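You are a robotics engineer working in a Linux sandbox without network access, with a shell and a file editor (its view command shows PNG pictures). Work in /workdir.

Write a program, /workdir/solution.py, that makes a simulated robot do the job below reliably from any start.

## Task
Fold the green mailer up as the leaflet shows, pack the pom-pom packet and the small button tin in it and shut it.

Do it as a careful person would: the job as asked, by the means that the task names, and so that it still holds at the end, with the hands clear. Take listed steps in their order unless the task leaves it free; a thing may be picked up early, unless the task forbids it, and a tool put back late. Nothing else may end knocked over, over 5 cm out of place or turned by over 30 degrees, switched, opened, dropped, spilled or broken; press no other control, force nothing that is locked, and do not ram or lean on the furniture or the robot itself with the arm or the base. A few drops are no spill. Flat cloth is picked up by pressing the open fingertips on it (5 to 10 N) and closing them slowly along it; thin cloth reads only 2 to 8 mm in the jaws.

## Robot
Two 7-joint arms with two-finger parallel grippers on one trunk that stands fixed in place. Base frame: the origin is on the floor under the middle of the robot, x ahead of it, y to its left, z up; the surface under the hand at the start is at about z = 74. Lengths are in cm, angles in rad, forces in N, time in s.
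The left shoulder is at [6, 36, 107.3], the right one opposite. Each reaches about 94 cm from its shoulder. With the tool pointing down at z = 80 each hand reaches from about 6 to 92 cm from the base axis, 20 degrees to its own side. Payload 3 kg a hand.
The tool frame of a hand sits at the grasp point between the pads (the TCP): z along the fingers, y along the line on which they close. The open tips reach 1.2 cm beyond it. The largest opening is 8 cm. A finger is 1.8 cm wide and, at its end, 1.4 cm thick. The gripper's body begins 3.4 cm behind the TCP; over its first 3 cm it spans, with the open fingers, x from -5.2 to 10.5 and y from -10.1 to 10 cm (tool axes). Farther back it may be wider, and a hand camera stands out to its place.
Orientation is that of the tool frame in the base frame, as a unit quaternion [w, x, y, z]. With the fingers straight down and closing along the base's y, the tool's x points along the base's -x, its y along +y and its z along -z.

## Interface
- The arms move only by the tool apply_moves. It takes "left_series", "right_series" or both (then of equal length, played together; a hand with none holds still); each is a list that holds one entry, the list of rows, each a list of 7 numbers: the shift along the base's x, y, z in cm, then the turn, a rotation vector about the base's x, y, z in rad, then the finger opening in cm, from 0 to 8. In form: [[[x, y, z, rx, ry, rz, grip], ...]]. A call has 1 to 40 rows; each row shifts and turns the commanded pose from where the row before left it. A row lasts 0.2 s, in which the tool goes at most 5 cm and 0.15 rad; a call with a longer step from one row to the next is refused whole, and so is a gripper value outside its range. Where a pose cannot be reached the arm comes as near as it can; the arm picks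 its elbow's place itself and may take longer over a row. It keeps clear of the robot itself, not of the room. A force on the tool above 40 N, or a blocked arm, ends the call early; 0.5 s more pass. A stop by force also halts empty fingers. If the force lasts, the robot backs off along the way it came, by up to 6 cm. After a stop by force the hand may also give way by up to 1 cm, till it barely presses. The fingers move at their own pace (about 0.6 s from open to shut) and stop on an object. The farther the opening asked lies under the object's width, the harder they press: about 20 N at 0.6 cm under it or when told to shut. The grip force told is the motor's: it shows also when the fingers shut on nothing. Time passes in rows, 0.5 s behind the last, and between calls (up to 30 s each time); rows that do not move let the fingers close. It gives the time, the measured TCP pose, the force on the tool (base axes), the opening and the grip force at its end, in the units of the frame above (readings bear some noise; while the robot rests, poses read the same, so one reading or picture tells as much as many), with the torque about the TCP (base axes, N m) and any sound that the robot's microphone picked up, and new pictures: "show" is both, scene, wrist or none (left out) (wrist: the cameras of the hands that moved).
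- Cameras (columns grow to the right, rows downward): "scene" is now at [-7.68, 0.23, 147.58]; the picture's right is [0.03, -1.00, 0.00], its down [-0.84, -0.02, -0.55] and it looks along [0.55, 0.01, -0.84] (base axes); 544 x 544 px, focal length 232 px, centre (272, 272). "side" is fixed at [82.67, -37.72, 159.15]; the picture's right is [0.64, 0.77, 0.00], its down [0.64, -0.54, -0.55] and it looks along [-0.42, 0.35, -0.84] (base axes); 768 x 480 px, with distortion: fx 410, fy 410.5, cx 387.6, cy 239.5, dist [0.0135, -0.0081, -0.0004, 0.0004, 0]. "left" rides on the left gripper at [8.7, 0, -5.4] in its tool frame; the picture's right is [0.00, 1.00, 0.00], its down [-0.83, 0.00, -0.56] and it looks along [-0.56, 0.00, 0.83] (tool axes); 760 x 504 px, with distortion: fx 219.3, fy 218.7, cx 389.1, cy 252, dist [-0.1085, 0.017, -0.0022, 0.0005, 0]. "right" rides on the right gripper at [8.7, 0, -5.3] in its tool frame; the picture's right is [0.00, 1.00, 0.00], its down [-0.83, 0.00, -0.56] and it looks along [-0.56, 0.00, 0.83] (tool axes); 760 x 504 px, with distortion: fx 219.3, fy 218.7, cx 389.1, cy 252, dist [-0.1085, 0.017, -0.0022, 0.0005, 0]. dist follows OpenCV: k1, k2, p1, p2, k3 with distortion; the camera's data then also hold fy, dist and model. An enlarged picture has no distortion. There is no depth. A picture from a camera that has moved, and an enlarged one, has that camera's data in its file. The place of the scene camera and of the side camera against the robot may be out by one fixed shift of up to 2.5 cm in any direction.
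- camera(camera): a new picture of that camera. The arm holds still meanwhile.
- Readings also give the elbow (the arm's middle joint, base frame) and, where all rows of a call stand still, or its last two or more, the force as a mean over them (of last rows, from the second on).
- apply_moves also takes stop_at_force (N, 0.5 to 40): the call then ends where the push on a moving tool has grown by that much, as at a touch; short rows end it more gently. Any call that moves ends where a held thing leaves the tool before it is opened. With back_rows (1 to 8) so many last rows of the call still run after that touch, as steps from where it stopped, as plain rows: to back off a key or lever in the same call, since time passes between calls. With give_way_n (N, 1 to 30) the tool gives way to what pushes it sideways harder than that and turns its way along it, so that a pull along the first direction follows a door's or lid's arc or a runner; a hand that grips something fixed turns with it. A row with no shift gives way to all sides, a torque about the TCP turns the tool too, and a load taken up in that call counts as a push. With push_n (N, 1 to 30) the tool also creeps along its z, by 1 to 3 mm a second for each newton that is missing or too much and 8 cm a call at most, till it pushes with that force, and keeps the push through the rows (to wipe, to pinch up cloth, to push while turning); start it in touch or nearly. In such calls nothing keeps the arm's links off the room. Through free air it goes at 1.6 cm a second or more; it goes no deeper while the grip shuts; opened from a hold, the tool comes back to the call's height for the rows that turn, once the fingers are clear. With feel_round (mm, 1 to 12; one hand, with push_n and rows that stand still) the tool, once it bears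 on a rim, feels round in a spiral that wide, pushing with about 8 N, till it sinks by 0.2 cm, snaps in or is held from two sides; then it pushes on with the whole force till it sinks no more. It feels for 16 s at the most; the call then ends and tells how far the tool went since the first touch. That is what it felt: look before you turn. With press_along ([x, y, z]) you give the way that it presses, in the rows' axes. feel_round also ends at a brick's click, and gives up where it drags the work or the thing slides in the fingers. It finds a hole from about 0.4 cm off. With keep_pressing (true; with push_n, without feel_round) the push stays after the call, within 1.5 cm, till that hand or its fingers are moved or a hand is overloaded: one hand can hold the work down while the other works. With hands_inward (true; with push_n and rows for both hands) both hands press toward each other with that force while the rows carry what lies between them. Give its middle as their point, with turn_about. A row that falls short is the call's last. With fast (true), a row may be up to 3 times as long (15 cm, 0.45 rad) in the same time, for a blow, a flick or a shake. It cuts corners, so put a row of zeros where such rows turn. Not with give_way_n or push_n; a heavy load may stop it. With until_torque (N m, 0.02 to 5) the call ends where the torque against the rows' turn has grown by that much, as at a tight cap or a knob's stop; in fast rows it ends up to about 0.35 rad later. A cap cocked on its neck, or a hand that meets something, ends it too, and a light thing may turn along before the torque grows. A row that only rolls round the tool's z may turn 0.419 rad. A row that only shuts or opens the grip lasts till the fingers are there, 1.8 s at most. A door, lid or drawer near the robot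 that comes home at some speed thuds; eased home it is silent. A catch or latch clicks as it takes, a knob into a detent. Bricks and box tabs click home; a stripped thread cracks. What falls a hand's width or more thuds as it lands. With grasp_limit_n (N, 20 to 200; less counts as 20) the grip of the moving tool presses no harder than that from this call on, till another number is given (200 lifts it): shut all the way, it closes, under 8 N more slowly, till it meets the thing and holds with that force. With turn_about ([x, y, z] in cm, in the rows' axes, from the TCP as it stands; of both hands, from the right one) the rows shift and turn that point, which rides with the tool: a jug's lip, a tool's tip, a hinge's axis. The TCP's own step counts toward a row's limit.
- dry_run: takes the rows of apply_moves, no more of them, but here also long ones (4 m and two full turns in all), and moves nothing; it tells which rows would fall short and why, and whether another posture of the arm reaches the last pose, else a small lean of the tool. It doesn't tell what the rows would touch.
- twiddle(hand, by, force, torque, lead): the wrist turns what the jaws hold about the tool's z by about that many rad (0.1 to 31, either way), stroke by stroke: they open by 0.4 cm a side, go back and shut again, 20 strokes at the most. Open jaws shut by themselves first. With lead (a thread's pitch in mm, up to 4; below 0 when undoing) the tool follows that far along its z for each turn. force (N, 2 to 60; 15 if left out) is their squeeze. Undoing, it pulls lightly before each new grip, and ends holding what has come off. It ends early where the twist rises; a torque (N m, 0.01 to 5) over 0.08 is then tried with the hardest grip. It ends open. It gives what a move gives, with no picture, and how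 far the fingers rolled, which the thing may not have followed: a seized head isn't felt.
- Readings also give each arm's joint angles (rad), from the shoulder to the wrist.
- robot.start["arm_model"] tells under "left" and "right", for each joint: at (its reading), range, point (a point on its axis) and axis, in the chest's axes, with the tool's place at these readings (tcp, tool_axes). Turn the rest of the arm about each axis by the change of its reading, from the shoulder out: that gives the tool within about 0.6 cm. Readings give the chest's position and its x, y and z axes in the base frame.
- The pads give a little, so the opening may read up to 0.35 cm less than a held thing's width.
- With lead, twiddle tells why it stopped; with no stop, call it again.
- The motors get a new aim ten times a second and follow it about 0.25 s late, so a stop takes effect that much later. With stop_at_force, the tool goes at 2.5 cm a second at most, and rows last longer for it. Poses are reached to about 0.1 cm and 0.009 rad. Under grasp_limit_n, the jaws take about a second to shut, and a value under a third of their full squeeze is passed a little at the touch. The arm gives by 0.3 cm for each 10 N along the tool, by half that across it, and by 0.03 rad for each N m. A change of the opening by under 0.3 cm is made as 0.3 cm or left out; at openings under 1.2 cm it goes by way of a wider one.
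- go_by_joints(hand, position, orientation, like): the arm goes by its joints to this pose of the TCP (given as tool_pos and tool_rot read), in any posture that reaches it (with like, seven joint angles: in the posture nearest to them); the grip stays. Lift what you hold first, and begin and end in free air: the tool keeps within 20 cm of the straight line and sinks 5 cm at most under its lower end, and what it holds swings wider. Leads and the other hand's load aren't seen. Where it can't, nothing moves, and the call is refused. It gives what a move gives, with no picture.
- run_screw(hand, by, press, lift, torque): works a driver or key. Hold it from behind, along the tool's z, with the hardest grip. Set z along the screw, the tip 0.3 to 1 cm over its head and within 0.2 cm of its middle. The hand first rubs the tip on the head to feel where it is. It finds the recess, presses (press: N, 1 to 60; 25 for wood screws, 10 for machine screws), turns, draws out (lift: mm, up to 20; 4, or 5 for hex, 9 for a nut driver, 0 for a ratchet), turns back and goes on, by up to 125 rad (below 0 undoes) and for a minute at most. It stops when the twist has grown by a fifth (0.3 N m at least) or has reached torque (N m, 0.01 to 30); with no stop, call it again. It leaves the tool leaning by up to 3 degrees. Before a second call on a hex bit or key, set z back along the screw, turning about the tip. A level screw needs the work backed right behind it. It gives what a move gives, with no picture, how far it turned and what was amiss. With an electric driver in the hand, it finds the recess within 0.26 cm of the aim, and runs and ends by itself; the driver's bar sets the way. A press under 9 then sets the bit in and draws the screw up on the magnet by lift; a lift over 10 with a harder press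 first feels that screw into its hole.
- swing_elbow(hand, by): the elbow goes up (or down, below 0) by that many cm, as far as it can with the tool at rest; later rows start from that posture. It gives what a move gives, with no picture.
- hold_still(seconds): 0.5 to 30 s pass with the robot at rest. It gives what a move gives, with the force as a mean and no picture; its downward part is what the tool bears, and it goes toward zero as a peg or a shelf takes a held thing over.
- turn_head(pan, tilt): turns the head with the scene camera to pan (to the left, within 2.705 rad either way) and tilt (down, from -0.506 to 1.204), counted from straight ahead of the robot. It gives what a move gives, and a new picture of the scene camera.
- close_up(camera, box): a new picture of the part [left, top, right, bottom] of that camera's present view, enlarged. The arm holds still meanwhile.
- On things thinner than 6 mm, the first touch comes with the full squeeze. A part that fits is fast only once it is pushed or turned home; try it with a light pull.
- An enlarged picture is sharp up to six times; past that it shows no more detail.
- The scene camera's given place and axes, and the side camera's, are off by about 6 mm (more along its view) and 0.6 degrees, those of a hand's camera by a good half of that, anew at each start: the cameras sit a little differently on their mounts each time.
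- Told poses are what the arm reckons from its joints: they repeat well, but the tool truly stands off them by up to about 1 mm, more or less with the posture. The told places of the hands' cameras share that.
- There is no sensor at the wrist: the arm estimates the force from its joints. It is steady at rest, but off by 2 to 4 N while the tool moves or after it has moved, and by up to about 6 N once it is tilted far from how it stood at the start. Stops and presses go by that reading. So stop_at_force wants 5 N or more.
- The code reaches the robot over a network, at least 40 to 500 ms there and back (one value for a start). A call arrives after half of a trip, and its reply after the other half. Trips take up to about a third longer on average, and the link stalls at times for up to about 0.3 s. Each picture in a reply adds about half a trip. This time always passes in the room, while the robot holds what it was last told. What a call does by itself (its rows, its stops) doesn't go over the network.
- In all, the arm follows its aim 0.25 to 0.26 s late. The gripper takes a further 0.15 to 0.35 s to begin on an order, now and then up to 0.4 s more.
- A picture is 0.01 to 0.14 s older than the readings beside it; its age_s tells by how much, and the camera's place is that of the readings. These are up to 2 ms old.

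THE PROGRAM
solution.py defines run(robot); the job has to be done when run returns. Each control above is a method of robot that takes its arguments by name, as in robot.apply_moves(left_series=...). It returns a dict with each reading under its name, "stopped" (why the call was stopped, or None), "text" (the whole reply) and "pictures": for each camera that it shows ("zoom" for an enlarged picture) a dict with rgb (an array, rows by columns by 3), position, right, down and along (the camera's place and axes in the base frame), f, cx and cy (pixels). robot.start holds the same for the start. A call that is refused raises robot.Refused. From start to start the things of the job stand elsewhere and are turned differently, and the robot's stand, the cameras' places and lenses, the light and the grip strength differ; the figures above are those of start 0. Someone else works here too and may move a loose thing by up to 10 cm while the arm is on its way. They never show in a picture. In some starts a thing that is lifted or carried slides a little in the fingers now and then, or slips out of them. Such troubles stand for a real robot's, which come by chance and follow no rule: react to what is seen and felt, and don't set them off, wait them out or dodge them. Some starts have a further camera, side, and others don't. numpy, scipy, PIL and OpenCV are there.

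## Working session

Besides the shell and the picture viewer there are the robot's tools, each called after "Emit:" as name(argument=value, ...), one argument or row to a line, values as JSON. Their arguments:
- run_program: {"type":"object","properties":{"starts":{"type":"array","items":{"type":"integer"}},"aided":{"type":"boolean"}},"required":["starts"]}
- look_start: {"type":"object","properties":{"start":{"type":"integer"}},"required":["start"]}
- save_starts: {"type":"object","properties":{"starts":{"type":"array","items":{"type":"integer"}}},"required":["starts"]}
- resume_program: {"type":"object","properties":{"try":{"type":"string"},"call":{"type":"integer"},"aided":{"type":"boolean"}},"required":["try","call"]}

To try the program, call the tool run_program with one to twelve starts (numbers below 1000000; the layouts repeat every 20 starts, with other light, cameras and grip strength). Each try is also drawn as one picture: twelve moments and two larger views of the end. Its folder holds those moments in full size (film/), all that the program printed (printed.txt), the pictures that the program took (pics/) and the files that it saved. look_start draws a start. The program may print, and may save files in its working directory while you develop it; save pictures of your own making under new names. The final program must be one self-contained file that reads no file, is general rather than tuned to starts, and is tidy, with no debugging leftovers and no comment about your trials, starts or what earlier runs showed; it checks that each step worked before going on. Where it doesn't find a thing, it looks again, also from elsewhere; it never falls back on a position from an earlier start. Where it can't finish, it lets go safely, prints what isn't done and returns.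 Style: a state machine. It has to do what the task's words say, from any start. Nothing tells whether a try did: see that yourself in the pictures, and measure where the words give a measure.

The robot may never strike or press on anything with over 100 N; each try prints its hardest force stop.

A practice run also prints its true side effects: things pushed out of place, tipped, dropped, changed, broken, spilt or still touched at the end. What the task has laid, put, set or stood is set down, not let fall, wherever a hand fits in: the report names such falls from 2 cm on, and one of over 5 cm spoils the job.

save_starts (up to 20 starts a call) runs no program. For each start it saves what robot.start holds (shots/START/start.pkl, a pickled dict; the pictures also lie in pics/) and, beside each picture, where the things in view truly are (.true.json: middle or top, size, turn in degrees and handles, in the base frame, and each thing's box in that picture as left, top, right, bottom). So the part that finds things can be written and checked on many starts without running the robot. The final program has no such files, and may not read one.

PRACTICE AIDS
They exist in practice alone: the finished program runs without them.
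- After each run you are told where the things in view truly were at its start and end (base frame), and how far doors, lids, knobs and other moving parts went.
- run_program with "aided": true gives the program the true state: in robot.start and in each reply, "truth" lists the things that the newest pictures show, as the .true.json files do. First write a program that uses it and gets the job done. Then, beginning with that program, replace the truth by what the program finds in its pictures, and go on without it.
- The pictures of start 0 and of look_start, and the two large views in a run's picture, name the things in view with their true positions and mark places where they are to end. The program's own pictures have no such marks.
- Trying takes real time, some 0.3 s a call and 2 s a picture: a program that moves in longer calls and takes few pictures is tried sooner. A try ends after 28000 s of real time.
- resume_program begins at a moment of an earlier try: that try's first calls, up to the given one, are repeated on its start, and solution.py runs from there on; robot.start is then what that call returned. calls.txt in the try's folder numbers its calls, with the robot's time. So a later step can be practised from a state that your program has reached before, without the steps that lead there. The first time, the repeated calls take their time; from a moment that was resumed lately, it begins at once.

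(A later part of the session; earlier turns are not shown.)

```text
truly, at the start (base frame, cm): green mailer middle [45.9, -4.6, 74.1], turned -89.0 degrees; pom-pom packet middle [43.1, 25.4, 74.9], turned 20.0 degrees; green mailer inside top [46.3, -4.6, 74.3], turned -89.0 degrees; small button tin middle [46.8, -37.1, 74.9], turned -47.0 degrees; green mailer left inner wall middle [45.4, 14.8, 74.1], turned to 0.0 degrees (shut 90.0, open 0.0); green mailer left wall top middle [45.5, 11.3, 74.1], turned to 0.0 degrees (shut 90.0, open 0.0); green mailer left back ear middle [54.3, 7.1, 74.1], turned to 0.0 degrees (shut 90.0, open 0.0); green mailer left outer wall middle [45.6, 7.8, 74.1], turned to -0.0 degrees (shut 90.0, open 0.0); green mailer left lid wing middle [63.1, 6.3, 74.1], turned to 0.0 degrees (shut 90.0, open 0.0); green mailer right inner wall middle [46.4, -24.1, 74.1], turned to 0.0 degrees (shut 90.0, open 0.0); green mailer left front ear middle [36.9, 6.6, 74.1], turned to -0.0 degrees (shut 90.0, open 0.0); green mailer right wall top middle [46.3, -20.6, 74.1], turned to 0.0 degrees (shut 90.0, open 0.0); green mailer back wall middle [54.7, -4.4, 74.1], turned to -0.0 degrees (shut 90.0, open 0.0); green mailer right outer wall middle [46.2, -17.1, 74.1], turned to -0.0 degrees (shut 90.0, open 0.0); green mailer right back ear middle [54.8, -15.9, 74.1], turned to 0.0 degrees (shut 90.0, open 0.0); green mailer lid middle [63.3, -4.2, 74.1], turned to -0.0 degrees (shut 90.0, open 0.0)
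truly, at the end (base frame, cm): green mailer middle [52.3, 0.7, 74.1], turned -89.0 degrees; pom-pom packet middle [52.6, 3.8, 75.2], turned 0.0 degrees; green mailer inside top [52.7, 0.7, 74.3], turned -89.0 degrees; small button tin middle [52.3, -2.2, 75.2], turned -46.0 degrees; green mailer left wall top middle [52.3, 9.7, 80.5], turned to 88.1 degrees (shut 90.0, open 0.0); green mailer right wall top middle [52.4, -8.4, 80.4], turned to 91.9 degrees (shut 90.0, open 0.0); end board middle [50.5, 45.3, 79.1], turned -90.0 degrees; green mailer left outer wall middle [52.2, 10.0, 77.3], turned to 89.6 degrees (shut 90.0, open 0.0); green mailer left front ear middle [49.1, 9.6, 77.2], turned to 89.5 degrees (shut 90.0, open 0.0); green mailer left lid wing middle [52.4, 8.8, 77.9], turned to 91.7 degrees (shut 90.0, open 0.0); green mailer left inner wall middle [52.3, 9.3, 77.4], turned to 91.3 degrees (shut 90.0, open 0.0); green mailer right front ear middle [49.2, -8.4, 77.2], turned to 89.5 degrees (shut 90.0, open 0.0); green mailer right outer wall middle [52.4, -8.7, 77.3], turned to 89.6 degrees (shut 90.0, open 0.0); green mailer left back ear middle [55.3, 9.7, 77.1], turned to 89.5 degrees (shut 90.0, open 0.0); green mailer right inner wall middle [52.4, -8.0, 77.3], turned to 87.5 degrees (shut 90.0, open 0.0); green mailer right lid wing middle [52.5, -7.4, 77.9], turned to 93.3 degrees (shut 90.0, open 0.0)
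truly, parts that move: green mailer left inner wall turns from 90 (shut) to 0 (open) degrees: 0 at the start, 0 to 107 on the way, 91.3 at the end; green mailer left wall top turns from 90 (shut) to 0 (open) degrees: 0 at the start, -0.1 to 99.5 on the way, 88.1 at the end; green mailer left back ear turns from 90 (shut) to 0 (open) degrees: 0 at the start, -42.9 to 156.6 on the way, 89.5 at the end; green mailer left outer wall turns from 90 (shut) to 0 (open) degrees: -0 at the start, -0.7 to 90.4 on the way, 89.6 at the end; green mailer left lid wing turns from 90 (shut) to 0 (open) degrees: 0 at the start, -3.3 to 157.1 on the way, 91.7 at the end; green mailer right inner wall turns from 90 (shut) to 0 (open) degrees: 0 at the start, 0 to 113.1 on the way, 87.5 at the end; green mailer left front ear turns from 90 (shut) to 0 (open) degrees: -0 at the start, -36.2 to 137.9 on the way, 89.5 at the end; green mailer right wall top turns from 90 (shut) to 0 (open) degrees: 0 at the start, -0.2 to 99.2 on the way, 91.9 at the end
Trying to pack the pom-pom packet: the pom-pom packet isn't under the hand
The mailer is folded, packed and shut.

start 198: the program ran to its end; ended at 1076 s after 534 calls; force stops 0; side effects: none; picture: runs/119_start198/film.png
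truly, at the start (base frame, cm): green mailer middle [49.8, 8.2, 74.1], turned -87.0 degrees; pom-pom packet middle [60.0, 35.6, 74.9], turned -105.0 degrees; green mailer inside top [50.2, 8.2, 74.3], turned -87.0 degrees; small button tin middle [48.8, -37.9, 74.9], turned 73.0 degrees; green mailer left back ear middle [58.0, 20.1, 74.1], turned to 0.0 degrees (shut 90.0, open 0.0); green mailer left wall top middle [49.1, 24.1, 74.1], turned to 0.0 degrees (shut 90.0, open 0.0); green mailer left inner wall middle [48.9, 27.6, 74.1], turned to 0.0 degrees (shut 90.0, open 0.0); green mailer left outer wall middle [49.2, 20.6, 74.1], turned to -0.0 degrees (shut 90.0, open 0.0); green mailer left lid wing middle [66.8, 19.5, 74.1], turned to 0.0 degrees (shut 90.0, open 0.0); green mailer back wall middle [58.7, 8.6, 74.1], turned to -0.0 degrees (shut 90.0, open 0.0); green mailer left front ear middle [40.6, 19.2, 74.1], turned to -0.0 degrees (shut 90.0, open 0.0); green mailer right inner wall middle [50.8, -11.2, 74.1], turned to 0.0 degrees (shut 90.0, open 0.0); green mailer lid middle [67.3, 9.0, 74.1], turned to -0.0 degrees (shut 90.0, open 0.0); green mailer right wall top middle [50.6, -7.8, 74.1], turned to 0.0 degrees (shut 90.0, open 0.0); green mailer right outer wall middle [50.4, -4.3, 74.1], turned to -0.0 degrees (shut 90.0, open 0.0); green mailer right front ear middle [41.7, -3.7, 74.1], turned to -0.0 degrees (shut 90.0, open 0.0)
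truly, at the end (base frame, cm): green mailer middle [52.2, 0.4, 74.1], turned -87.0 degrees; pom-pom packet middle [52.0, 3.4, 75.2], turned -177.0 degrees; green mailer inside top [52.6, 0.4, 74.3], turned -87.0 degrees; small button tin middle [52.7, -2.6, 75.2], turned 75.0 degrees; green mailer left wall top middle [51.7, 9.4, 80.5], turned to 89.9 degrees (shut 90.0, open 0.0); green mailer right wall top middle [52.6, -8.6, 80.4], turned to 91.4 degrees (shut 90.0, open 0.0); green mailer left outer wall middle [51.7, 9.7, 77.3], turned to 89.6 degrees (shut 90.0, open 0.0); green mailer left front ear middle [48.6, 9.2, 77.2], turned to 89.5 degrees (shut 90.0, open 0.0); green mailer left lid wing middle [51.9, 8.5, 77.9], turned to 91.0 degrees (shut 90.0, open 0.0); green mailer left inner wall middle [51.8, 9.0, 77.4], turned to 89.5 degrees (shut 90.0, open 0.0); green mailer right front ear middle [49.4, -8.8, 77.2], turned to 89.5 degrees (shut 90.0, open 0.0); green mailer right outer wall middle [52.6, -9.0, 77.3], turned to 89.6 degrees (shut 90.0, open 0.0); green mailer left back ear middle [54.8, 9.5, 77.1], turned to 89.5 degrees (shut 90.0, open 0.0); green mailer right lid wing middle [52.7, -7.8, 77.9], turned to 90.9 degrees (shut 90.0, open 0.0); green mailer right inner wall middle [52.6, -8.3, 77.3], turned to 88.0 degrees (shut 90.0, open 0.0); green mailer right back ear middle [55.7, -8.5, 77.1], turned to 89.5 degrees (shut 90.0, open 0.0)
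truly, parts that move: green mailer left back ear turns from 90 (shut) to 0 (open) degrees: 0 at the start, -47.1 to 155.3 on the way, 89.5 at the end; green mailer left wall top turns from 90 (shut) to 0 (open) degrees: 0 at the start, -0.2 to 99.3 on the way, 89.9 at the end; green mailer left inner wall turns from 90 (shut) to 0 (open) degrees: 0 at the start, 0 to 107.2 on the way, 89.5 at the end; green mailer left outer wall turns from 90 (shut) to 0 (open) degrees: -0 at the start, -1.1 to 90.4 on the way, 89.6 at the end; green mailer left lid wing turns from 90 (shut) to 0 (open) degrees: 0 at the start, -3.4 to 155.8 on the way, 91 at the end; green mailer back wall turns from 90 (shut) to 0 (open) degrees: -0 at the start, -0 to 153.2 on the way, 91 at the end; green mailer left front ear turns from 90 (shut) to 0 (open) degrees: -0 at the start, -41.5 to 139.5 on the way, 89.5 at the end; green mailer right inner wall turns from 90 (shut) to 0 (open) degrees: 0 at the start, 0 to 110.5 on the way, 88 at the end
The mailer is folded, packed and shut.

start 199: the program ran to its end; ended at 1249 s after 583 calls; force stops 0; side effects: none; picture: runs/119_start199/film.png
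truly, at the start (base frame, cm): green mailer middle [63.3, 7.2, 74.1], turned 125.0 degrees; pom-pom packet middle [65.0, 31.4, 74.9], turned -134.0 degrees; green mailer inside top [63.0, 6.9, 74.3], turned 125.0 degrees; small button tin middle [57.2, -29.2, 74.9], turned 42.0 degrees; green mailer right inner wall middle [52.3, 23.2, 74.1], turned to 0.0 degrees (shut 90.0, open 0.0); green mailer right wall top middle [54.2, 20.3, 74.1], turned to 0.0 degrees (shut 90.0, open 0.0); green mailer right outer wall middle [56.2, 17.5, 74.1], turned to -0.0 degrees (shut 90.0, open 0.0); green mailer right front ear middle [63.9, 21.6, 74.1], turned to -0.0 degrees (shut 90.0, open 0.0); green mailer right back ear middle [49.7, 11.7, 74.1], turned to 0.0 degrees (shut 90.0, open 0.0); end board middle [60.5, 45.3, 79.1], turned -90.0 degrees; green mailer right lid wing middle [42.9, 5.9, 74.1], turned to 0.0 degrees (shut 90.0, open 0.0); green mailer front wall middle [70.5, 12.2, 74.1], turned to 0.0 degrees (shut 90.0, open 0.0); green mailer back wall middle [56.1, 2.2, 74.1], turned to -0.0 degrees (shut 90.0, open 0.0); green mailer left lid wing middle [54.9, -11.4, 74.1], turned to 0.0 degrees (shut 90.0, open 0.0); green mailer tuck flap middle [42.1, -7.4, 74.1], turned to -0.0 degrees (shut 90.0, open 0.0); green mailer lid middle [49.0, -2.7, 74.1], turned to -0.0 degrees (shut 90.0, open 0.0)
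truly, at the end (base frame, cm): green mailer middle [52.6, 0.3, 74.1], turned -88.0 degrees; pom-pom packet middle [52.6, 3.2, 75.2], turned -178.0 degrees; green mailer inside top [53.0, 0.3, 74.3], turned -88.0 degrees; small button tin middle [53.3, -2.7, 75.2], turned 44.0 degrees; green mailer left wall top middle [52.2, 9.3, 80.4], turned to 90.8 degrees (shut 90.0, open 0.0); green mailer right wall top middle [52.9, -8.7, 80.5], turned to 90.4 degrees (shut 90.0, open 0.0); green mailer left outer wall middle [52.2, 9.6, 77.3], turned to 89.6 degrees (shut 90.0, open 0.0); green mailer left front ear middle [49.0, 9.2, 77.2], turned to 89.5 degrees (shut 90.0, open 0.0); green mailer right front ear middle [49.7, -8.9, 77.2], turned to 89.5 degrees (shut 90.0, open 0.0); green mailer left lid wing middle [52.4, 8.4, 77.9], turned to 91.5 degrees (shut 90.0, open 0.0); green mailer right outer wall middle [52.9, -9.1, 77.3], turned to 89.6 degrees (shut 90.0, open 0.0); green mailer left inner wall middle [52.2, 8.9, 77.3], turned to 88.6 degrees (shut 90.0, open 0.0); green mailer right lid wing middle [53.0, -7.8, 77.9], turned to 92.8 degrees (shut 90.0, open 0.0); green mailer right inner wall middle [52.9, -8.4, 77.3], turned to 89.0 degrees (shut 90.0, open 0.0); green mailer left back ear middle [55.3, 9.4, 77.1], turned to 89.5 degrees (shut 90.0, open 0.0); green mailer right back ear middle [56.0, -8.6, 77.1], turned to 89.5 degrees (shut 90.0, open 0.0)
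truly, parts that move: green mailer right inner wall turns from 90 (shut) to 0 (open) degrees: 0 at the start, 0 to 110.4 on the way, 89 at the end; green mailer right wall top turns from 90 (shut) to 0 (open) degrees: 0 at the start, -0.1 to 97.3 on the way, 90.4 at the end; green mailer right outer wall turns from 90 (shut) to 0 (open) degrees: -0 at the start, -0 to 90.4 on the way, 89.6 at the end; green mailer right front ear turns from 90 (shut) to 0 (open) degrees: -0 at the start, -37 to 139 on the way, 89.5 at the end; green mailer right back ear turns from 90 (shut) to 0 (open) degrees: 0 at the start, -38.2 to 158.3 on the way, 89.5 at the end; green mailer right lid wing turns from 90 (shut) to 0 (open) degrees: 0 at the start, -0.3 to 159 on the way, 92.8 at the end; green mailer front wall turns from 90 (shut) to 0 (open) degrees: 0 at the start, 0 to 149.2 on the way, 89.3 at the end; green mailer back wall turns from 90 (shut) to 0 (open) degrees: -0 at the start, -0 to 150.9 on the way, 90.9 at the end
The mailer is folded, packed and shut.

start 212: the program ran to its end; ended at 1087 s after 526 calls; force stops 0; side effects: none; picture: runs/119_start212/film.png
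truly, at the start (base frame, cm): green mailer middle [35.2, 4.0, 74.1], turned -106.0 degrees; pom-pom packet middle [42.8, 40.3, 74.9], turned -169.0 degrees; green mailer inside top [35.6, 3.9, 74.3], turned -106.0 degrees; small button tin middle [31.2, -28.9, 74.9], turned -120.0 degrees; green mailer left inner wall middle [40.5, 22.7, 74.1], turned to 0.0 degrees (shut 90.0, open 0.0); green mailer left back ear middle [46.7, 12.7, 74.1], turned to 0.0 degrees (shut 90.0, open 0.0); green mailer left lid wing middle [54.9, 9.4, 74.1], turned to 0.0 degrees (shut 90.0, open 0.0); green mailer right lid wing middle [49.2, -10.8, 74.1], turned to 0.0 degrees (shut 90.0, open 0.0); green mailer left wall top middle [39.5, 19.4, 74.1], turned to 0.0 degrees (shut 90.0, open 0.0); green mailer left outer wall middle [38.6, 16.1, 74.1], turned to -0.0 degrees (shut 90.0, open 0.0); green mailer right back ear middle [40.5, -9.4, 74.1], turned to 0.0 degrees (shut 90.0, open 0.0); mailer leaflet middle [79.6, 10.0, 87.3], turned -85.0 degrees; green mailer lid middle [52.0, -0.7, 74.1], turned to -0.0 degrees (shut 90.0, open 0.0); green mailer tuck flap middle [60.0, -2.9, 74.1], turned to -0.0 degrees (shut 90.0, open 0.0); green mailer back wall middle [43.7, 1.6, 74.1], turned to -0.0 degrees (shut 90.0, open 0.0); green mailer right wall top middle [30.9, -11.4, 74.1], turned to 0.0 degrees (shut 90.0, open 0.0)
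truly, at the end (base frame, cm): green mailer middle [52.2, 0.1, 74.1], turned -88.0 degrees; pom-pom packet middle [52.3, 2.9, 75.2], turned -178.0 degrees; green mailer inside top [52.6, 0.1, 74.3], turned -88.0 degrees; small button tin middle [52.7, -2.9, 75.2], turned -117.0 degrees; green mailer left wall top middle [51.9, 9.1, 80.4], turned to 91.1 degrees (shut 90.0, open 0.0); green mailer right wall top middle [52.5, -8.9, 80.5], turned to 89.8 degrees (shut 90.0, open 0.0); green mailer left outer wall middle [51.9, 9.5, 77.3], turned to 89.6 degrees (shut 90.0, open 0.0); green mailer left front ear middle [48.7, 9.0, 77.2], turned to 89.5 degrees (shut 90.0, open 0.0); green mailer right front ear middle [49.3, -9.0, 77.2], turned to 89.5 degrees (shut 90.0, open 0.0); green mailer right outer wall middle [52.5, -9.2, 77.3], turned to 89.6 degrees (shut 90.0, open 0.0); green mailer left lid wing middle [52.1, 8.2, 77.9], turned to 91.9 degrees (shut 90.0, open 0.0); green mailer left inner wall middle [51.9, 8.7, 77.3], turned to 88.3 degrees (shut 90.0, open 0.0); green mailer right lid wing middle [52.6, -8.0, 77.9], turned to 92.0 degrees (shut 90.0, open 0.0); green mailer right inner wall middle [52.5, -8.5, 77.4], turned to 89.6 degrees (shut 90.0, open 0.0); green mailer left back ear middle [55.0, 9.2, 77.1], turned to 89.5 degrees (shut 90.0, open 0.0); green mailer right back ear middle [55.6, -8.8, 77.1], turned to 89.5 degrees (shut 90.0, open 0.0)
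truly, parts that move: green mailer left inner wall turns from 90 (shut) to 0 (open) degrees: 0 at the start, 0 to 110.8 on the way, 88.3 at the end; green mailer left back ear turns from 90 (shut) to 0 (open) degrees: 0 at the start, -45.6 to 156.4 on the way, 89.5 at the end; green mailer left lid wing turns from 90 (shut) to 0 (open) degrees: 0 at the start, -2.5 to 157.3 on the way, 91.9 at the end; green mailer right lid wing turns from 90 (shut) to 0 (open) degrees: 0 at the start, 0 to 157.5 on the way, 92 at the end; green mailer left wall top turns from 90 (shut) to 0 (open) degrees: 0 at the start, -0.2 to 99.5 on the way, 91.1 at the end; green mailer left outer wall turns from 90 (shut) to 0 (open) degrees: -0 at the start, -1.2 to 90.4 on the way, 89.6 at the end; green mailer right back ear turns from 90 (shut) to 0 (open) degrees: 0 at the start, -45.6 to 159.9 on the way, 89.5 at the end; green mailer lid turns from 90 (shut) to 0 (open) degrees: -0 at the start, -39.5 to 91.5 on the way, 91.5 at the end
The mailer is folded, packed and shut.
```

```bash
cd /workdir; cmp solution.py /tmp/final_f.py && cmp solution.py runs/119_start212/solution.py && echo "delivered file = tested file"; python3 - <<'E'
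import glob, cv2, numpy as np
tiles=[]
for d in sorted(glob.glob('runs/119_start*')):
    p=sorted(glob.glob(d+'/pics/*_right.png'), key=lambda s:int(s.split('/')[-1].split('_')[0]))[-1]
    im=cv2.resize(cv2.imread(p),(456,302)); cv2.putText(im,d[-3:],(5,25),0,0.9,(0,0,255),2); tiles.append(im)
cv2.imwrite('/tmp/s.png',np.vstack([np.hstack(tiles[i:i+4]) for i in range(0,12,4)]))
E
```

```text
delivered file = tested file
```

View /tmp/s.png

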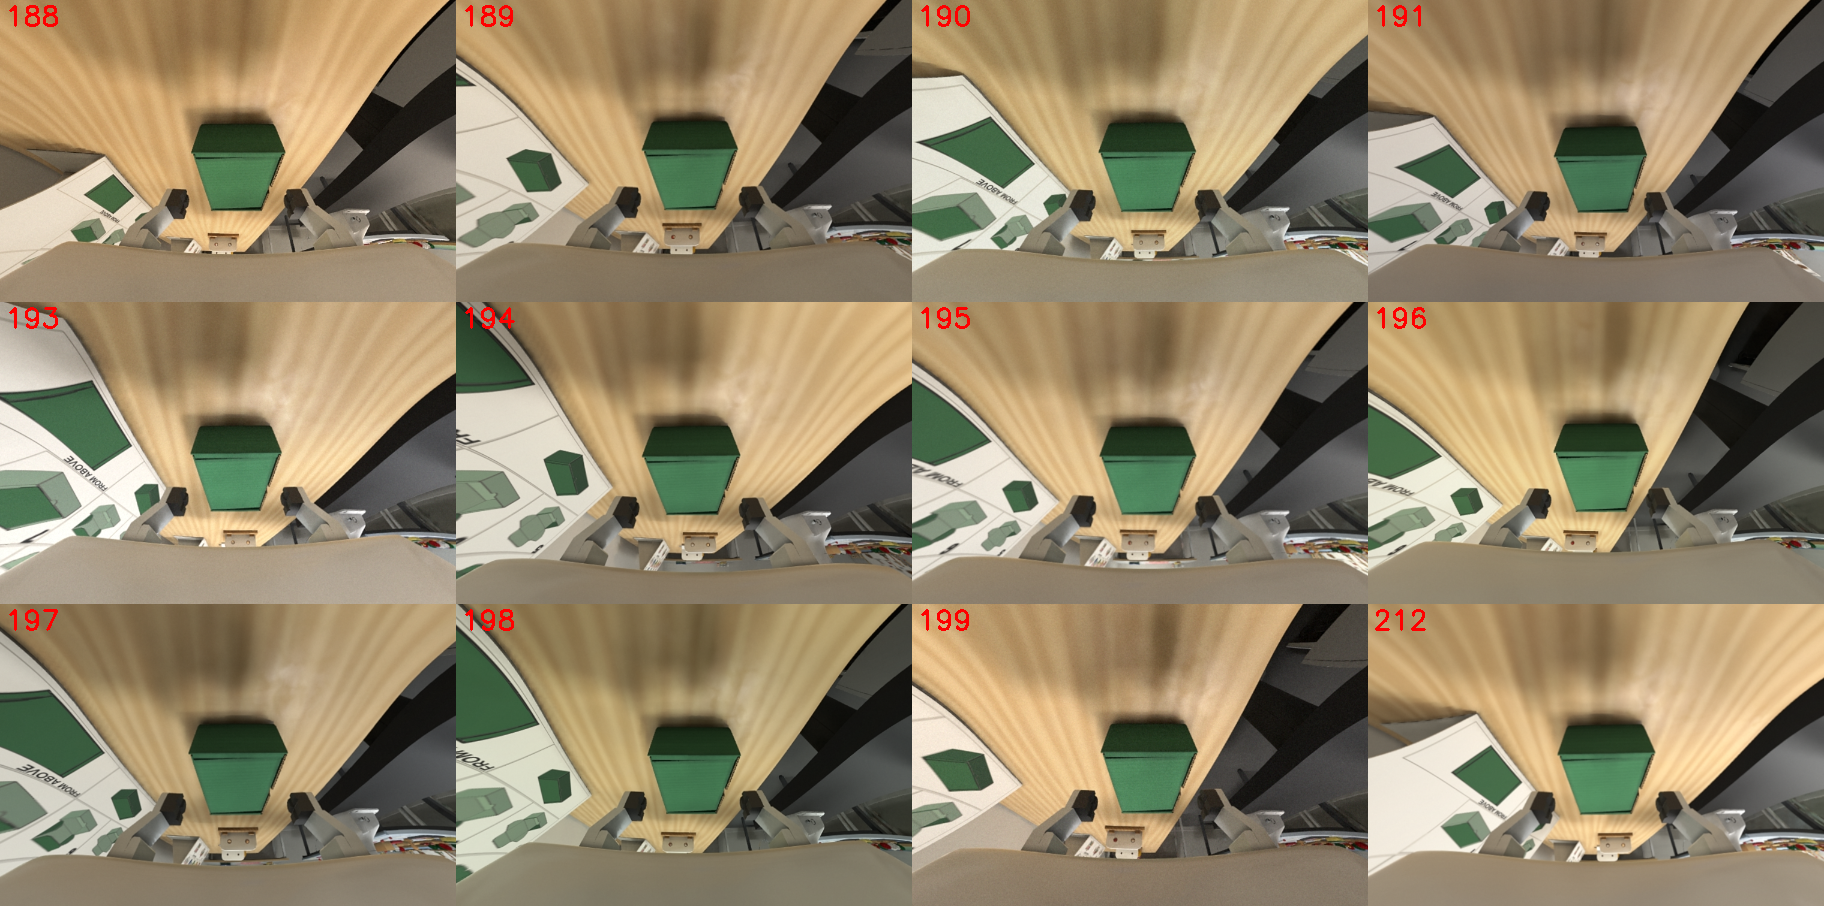

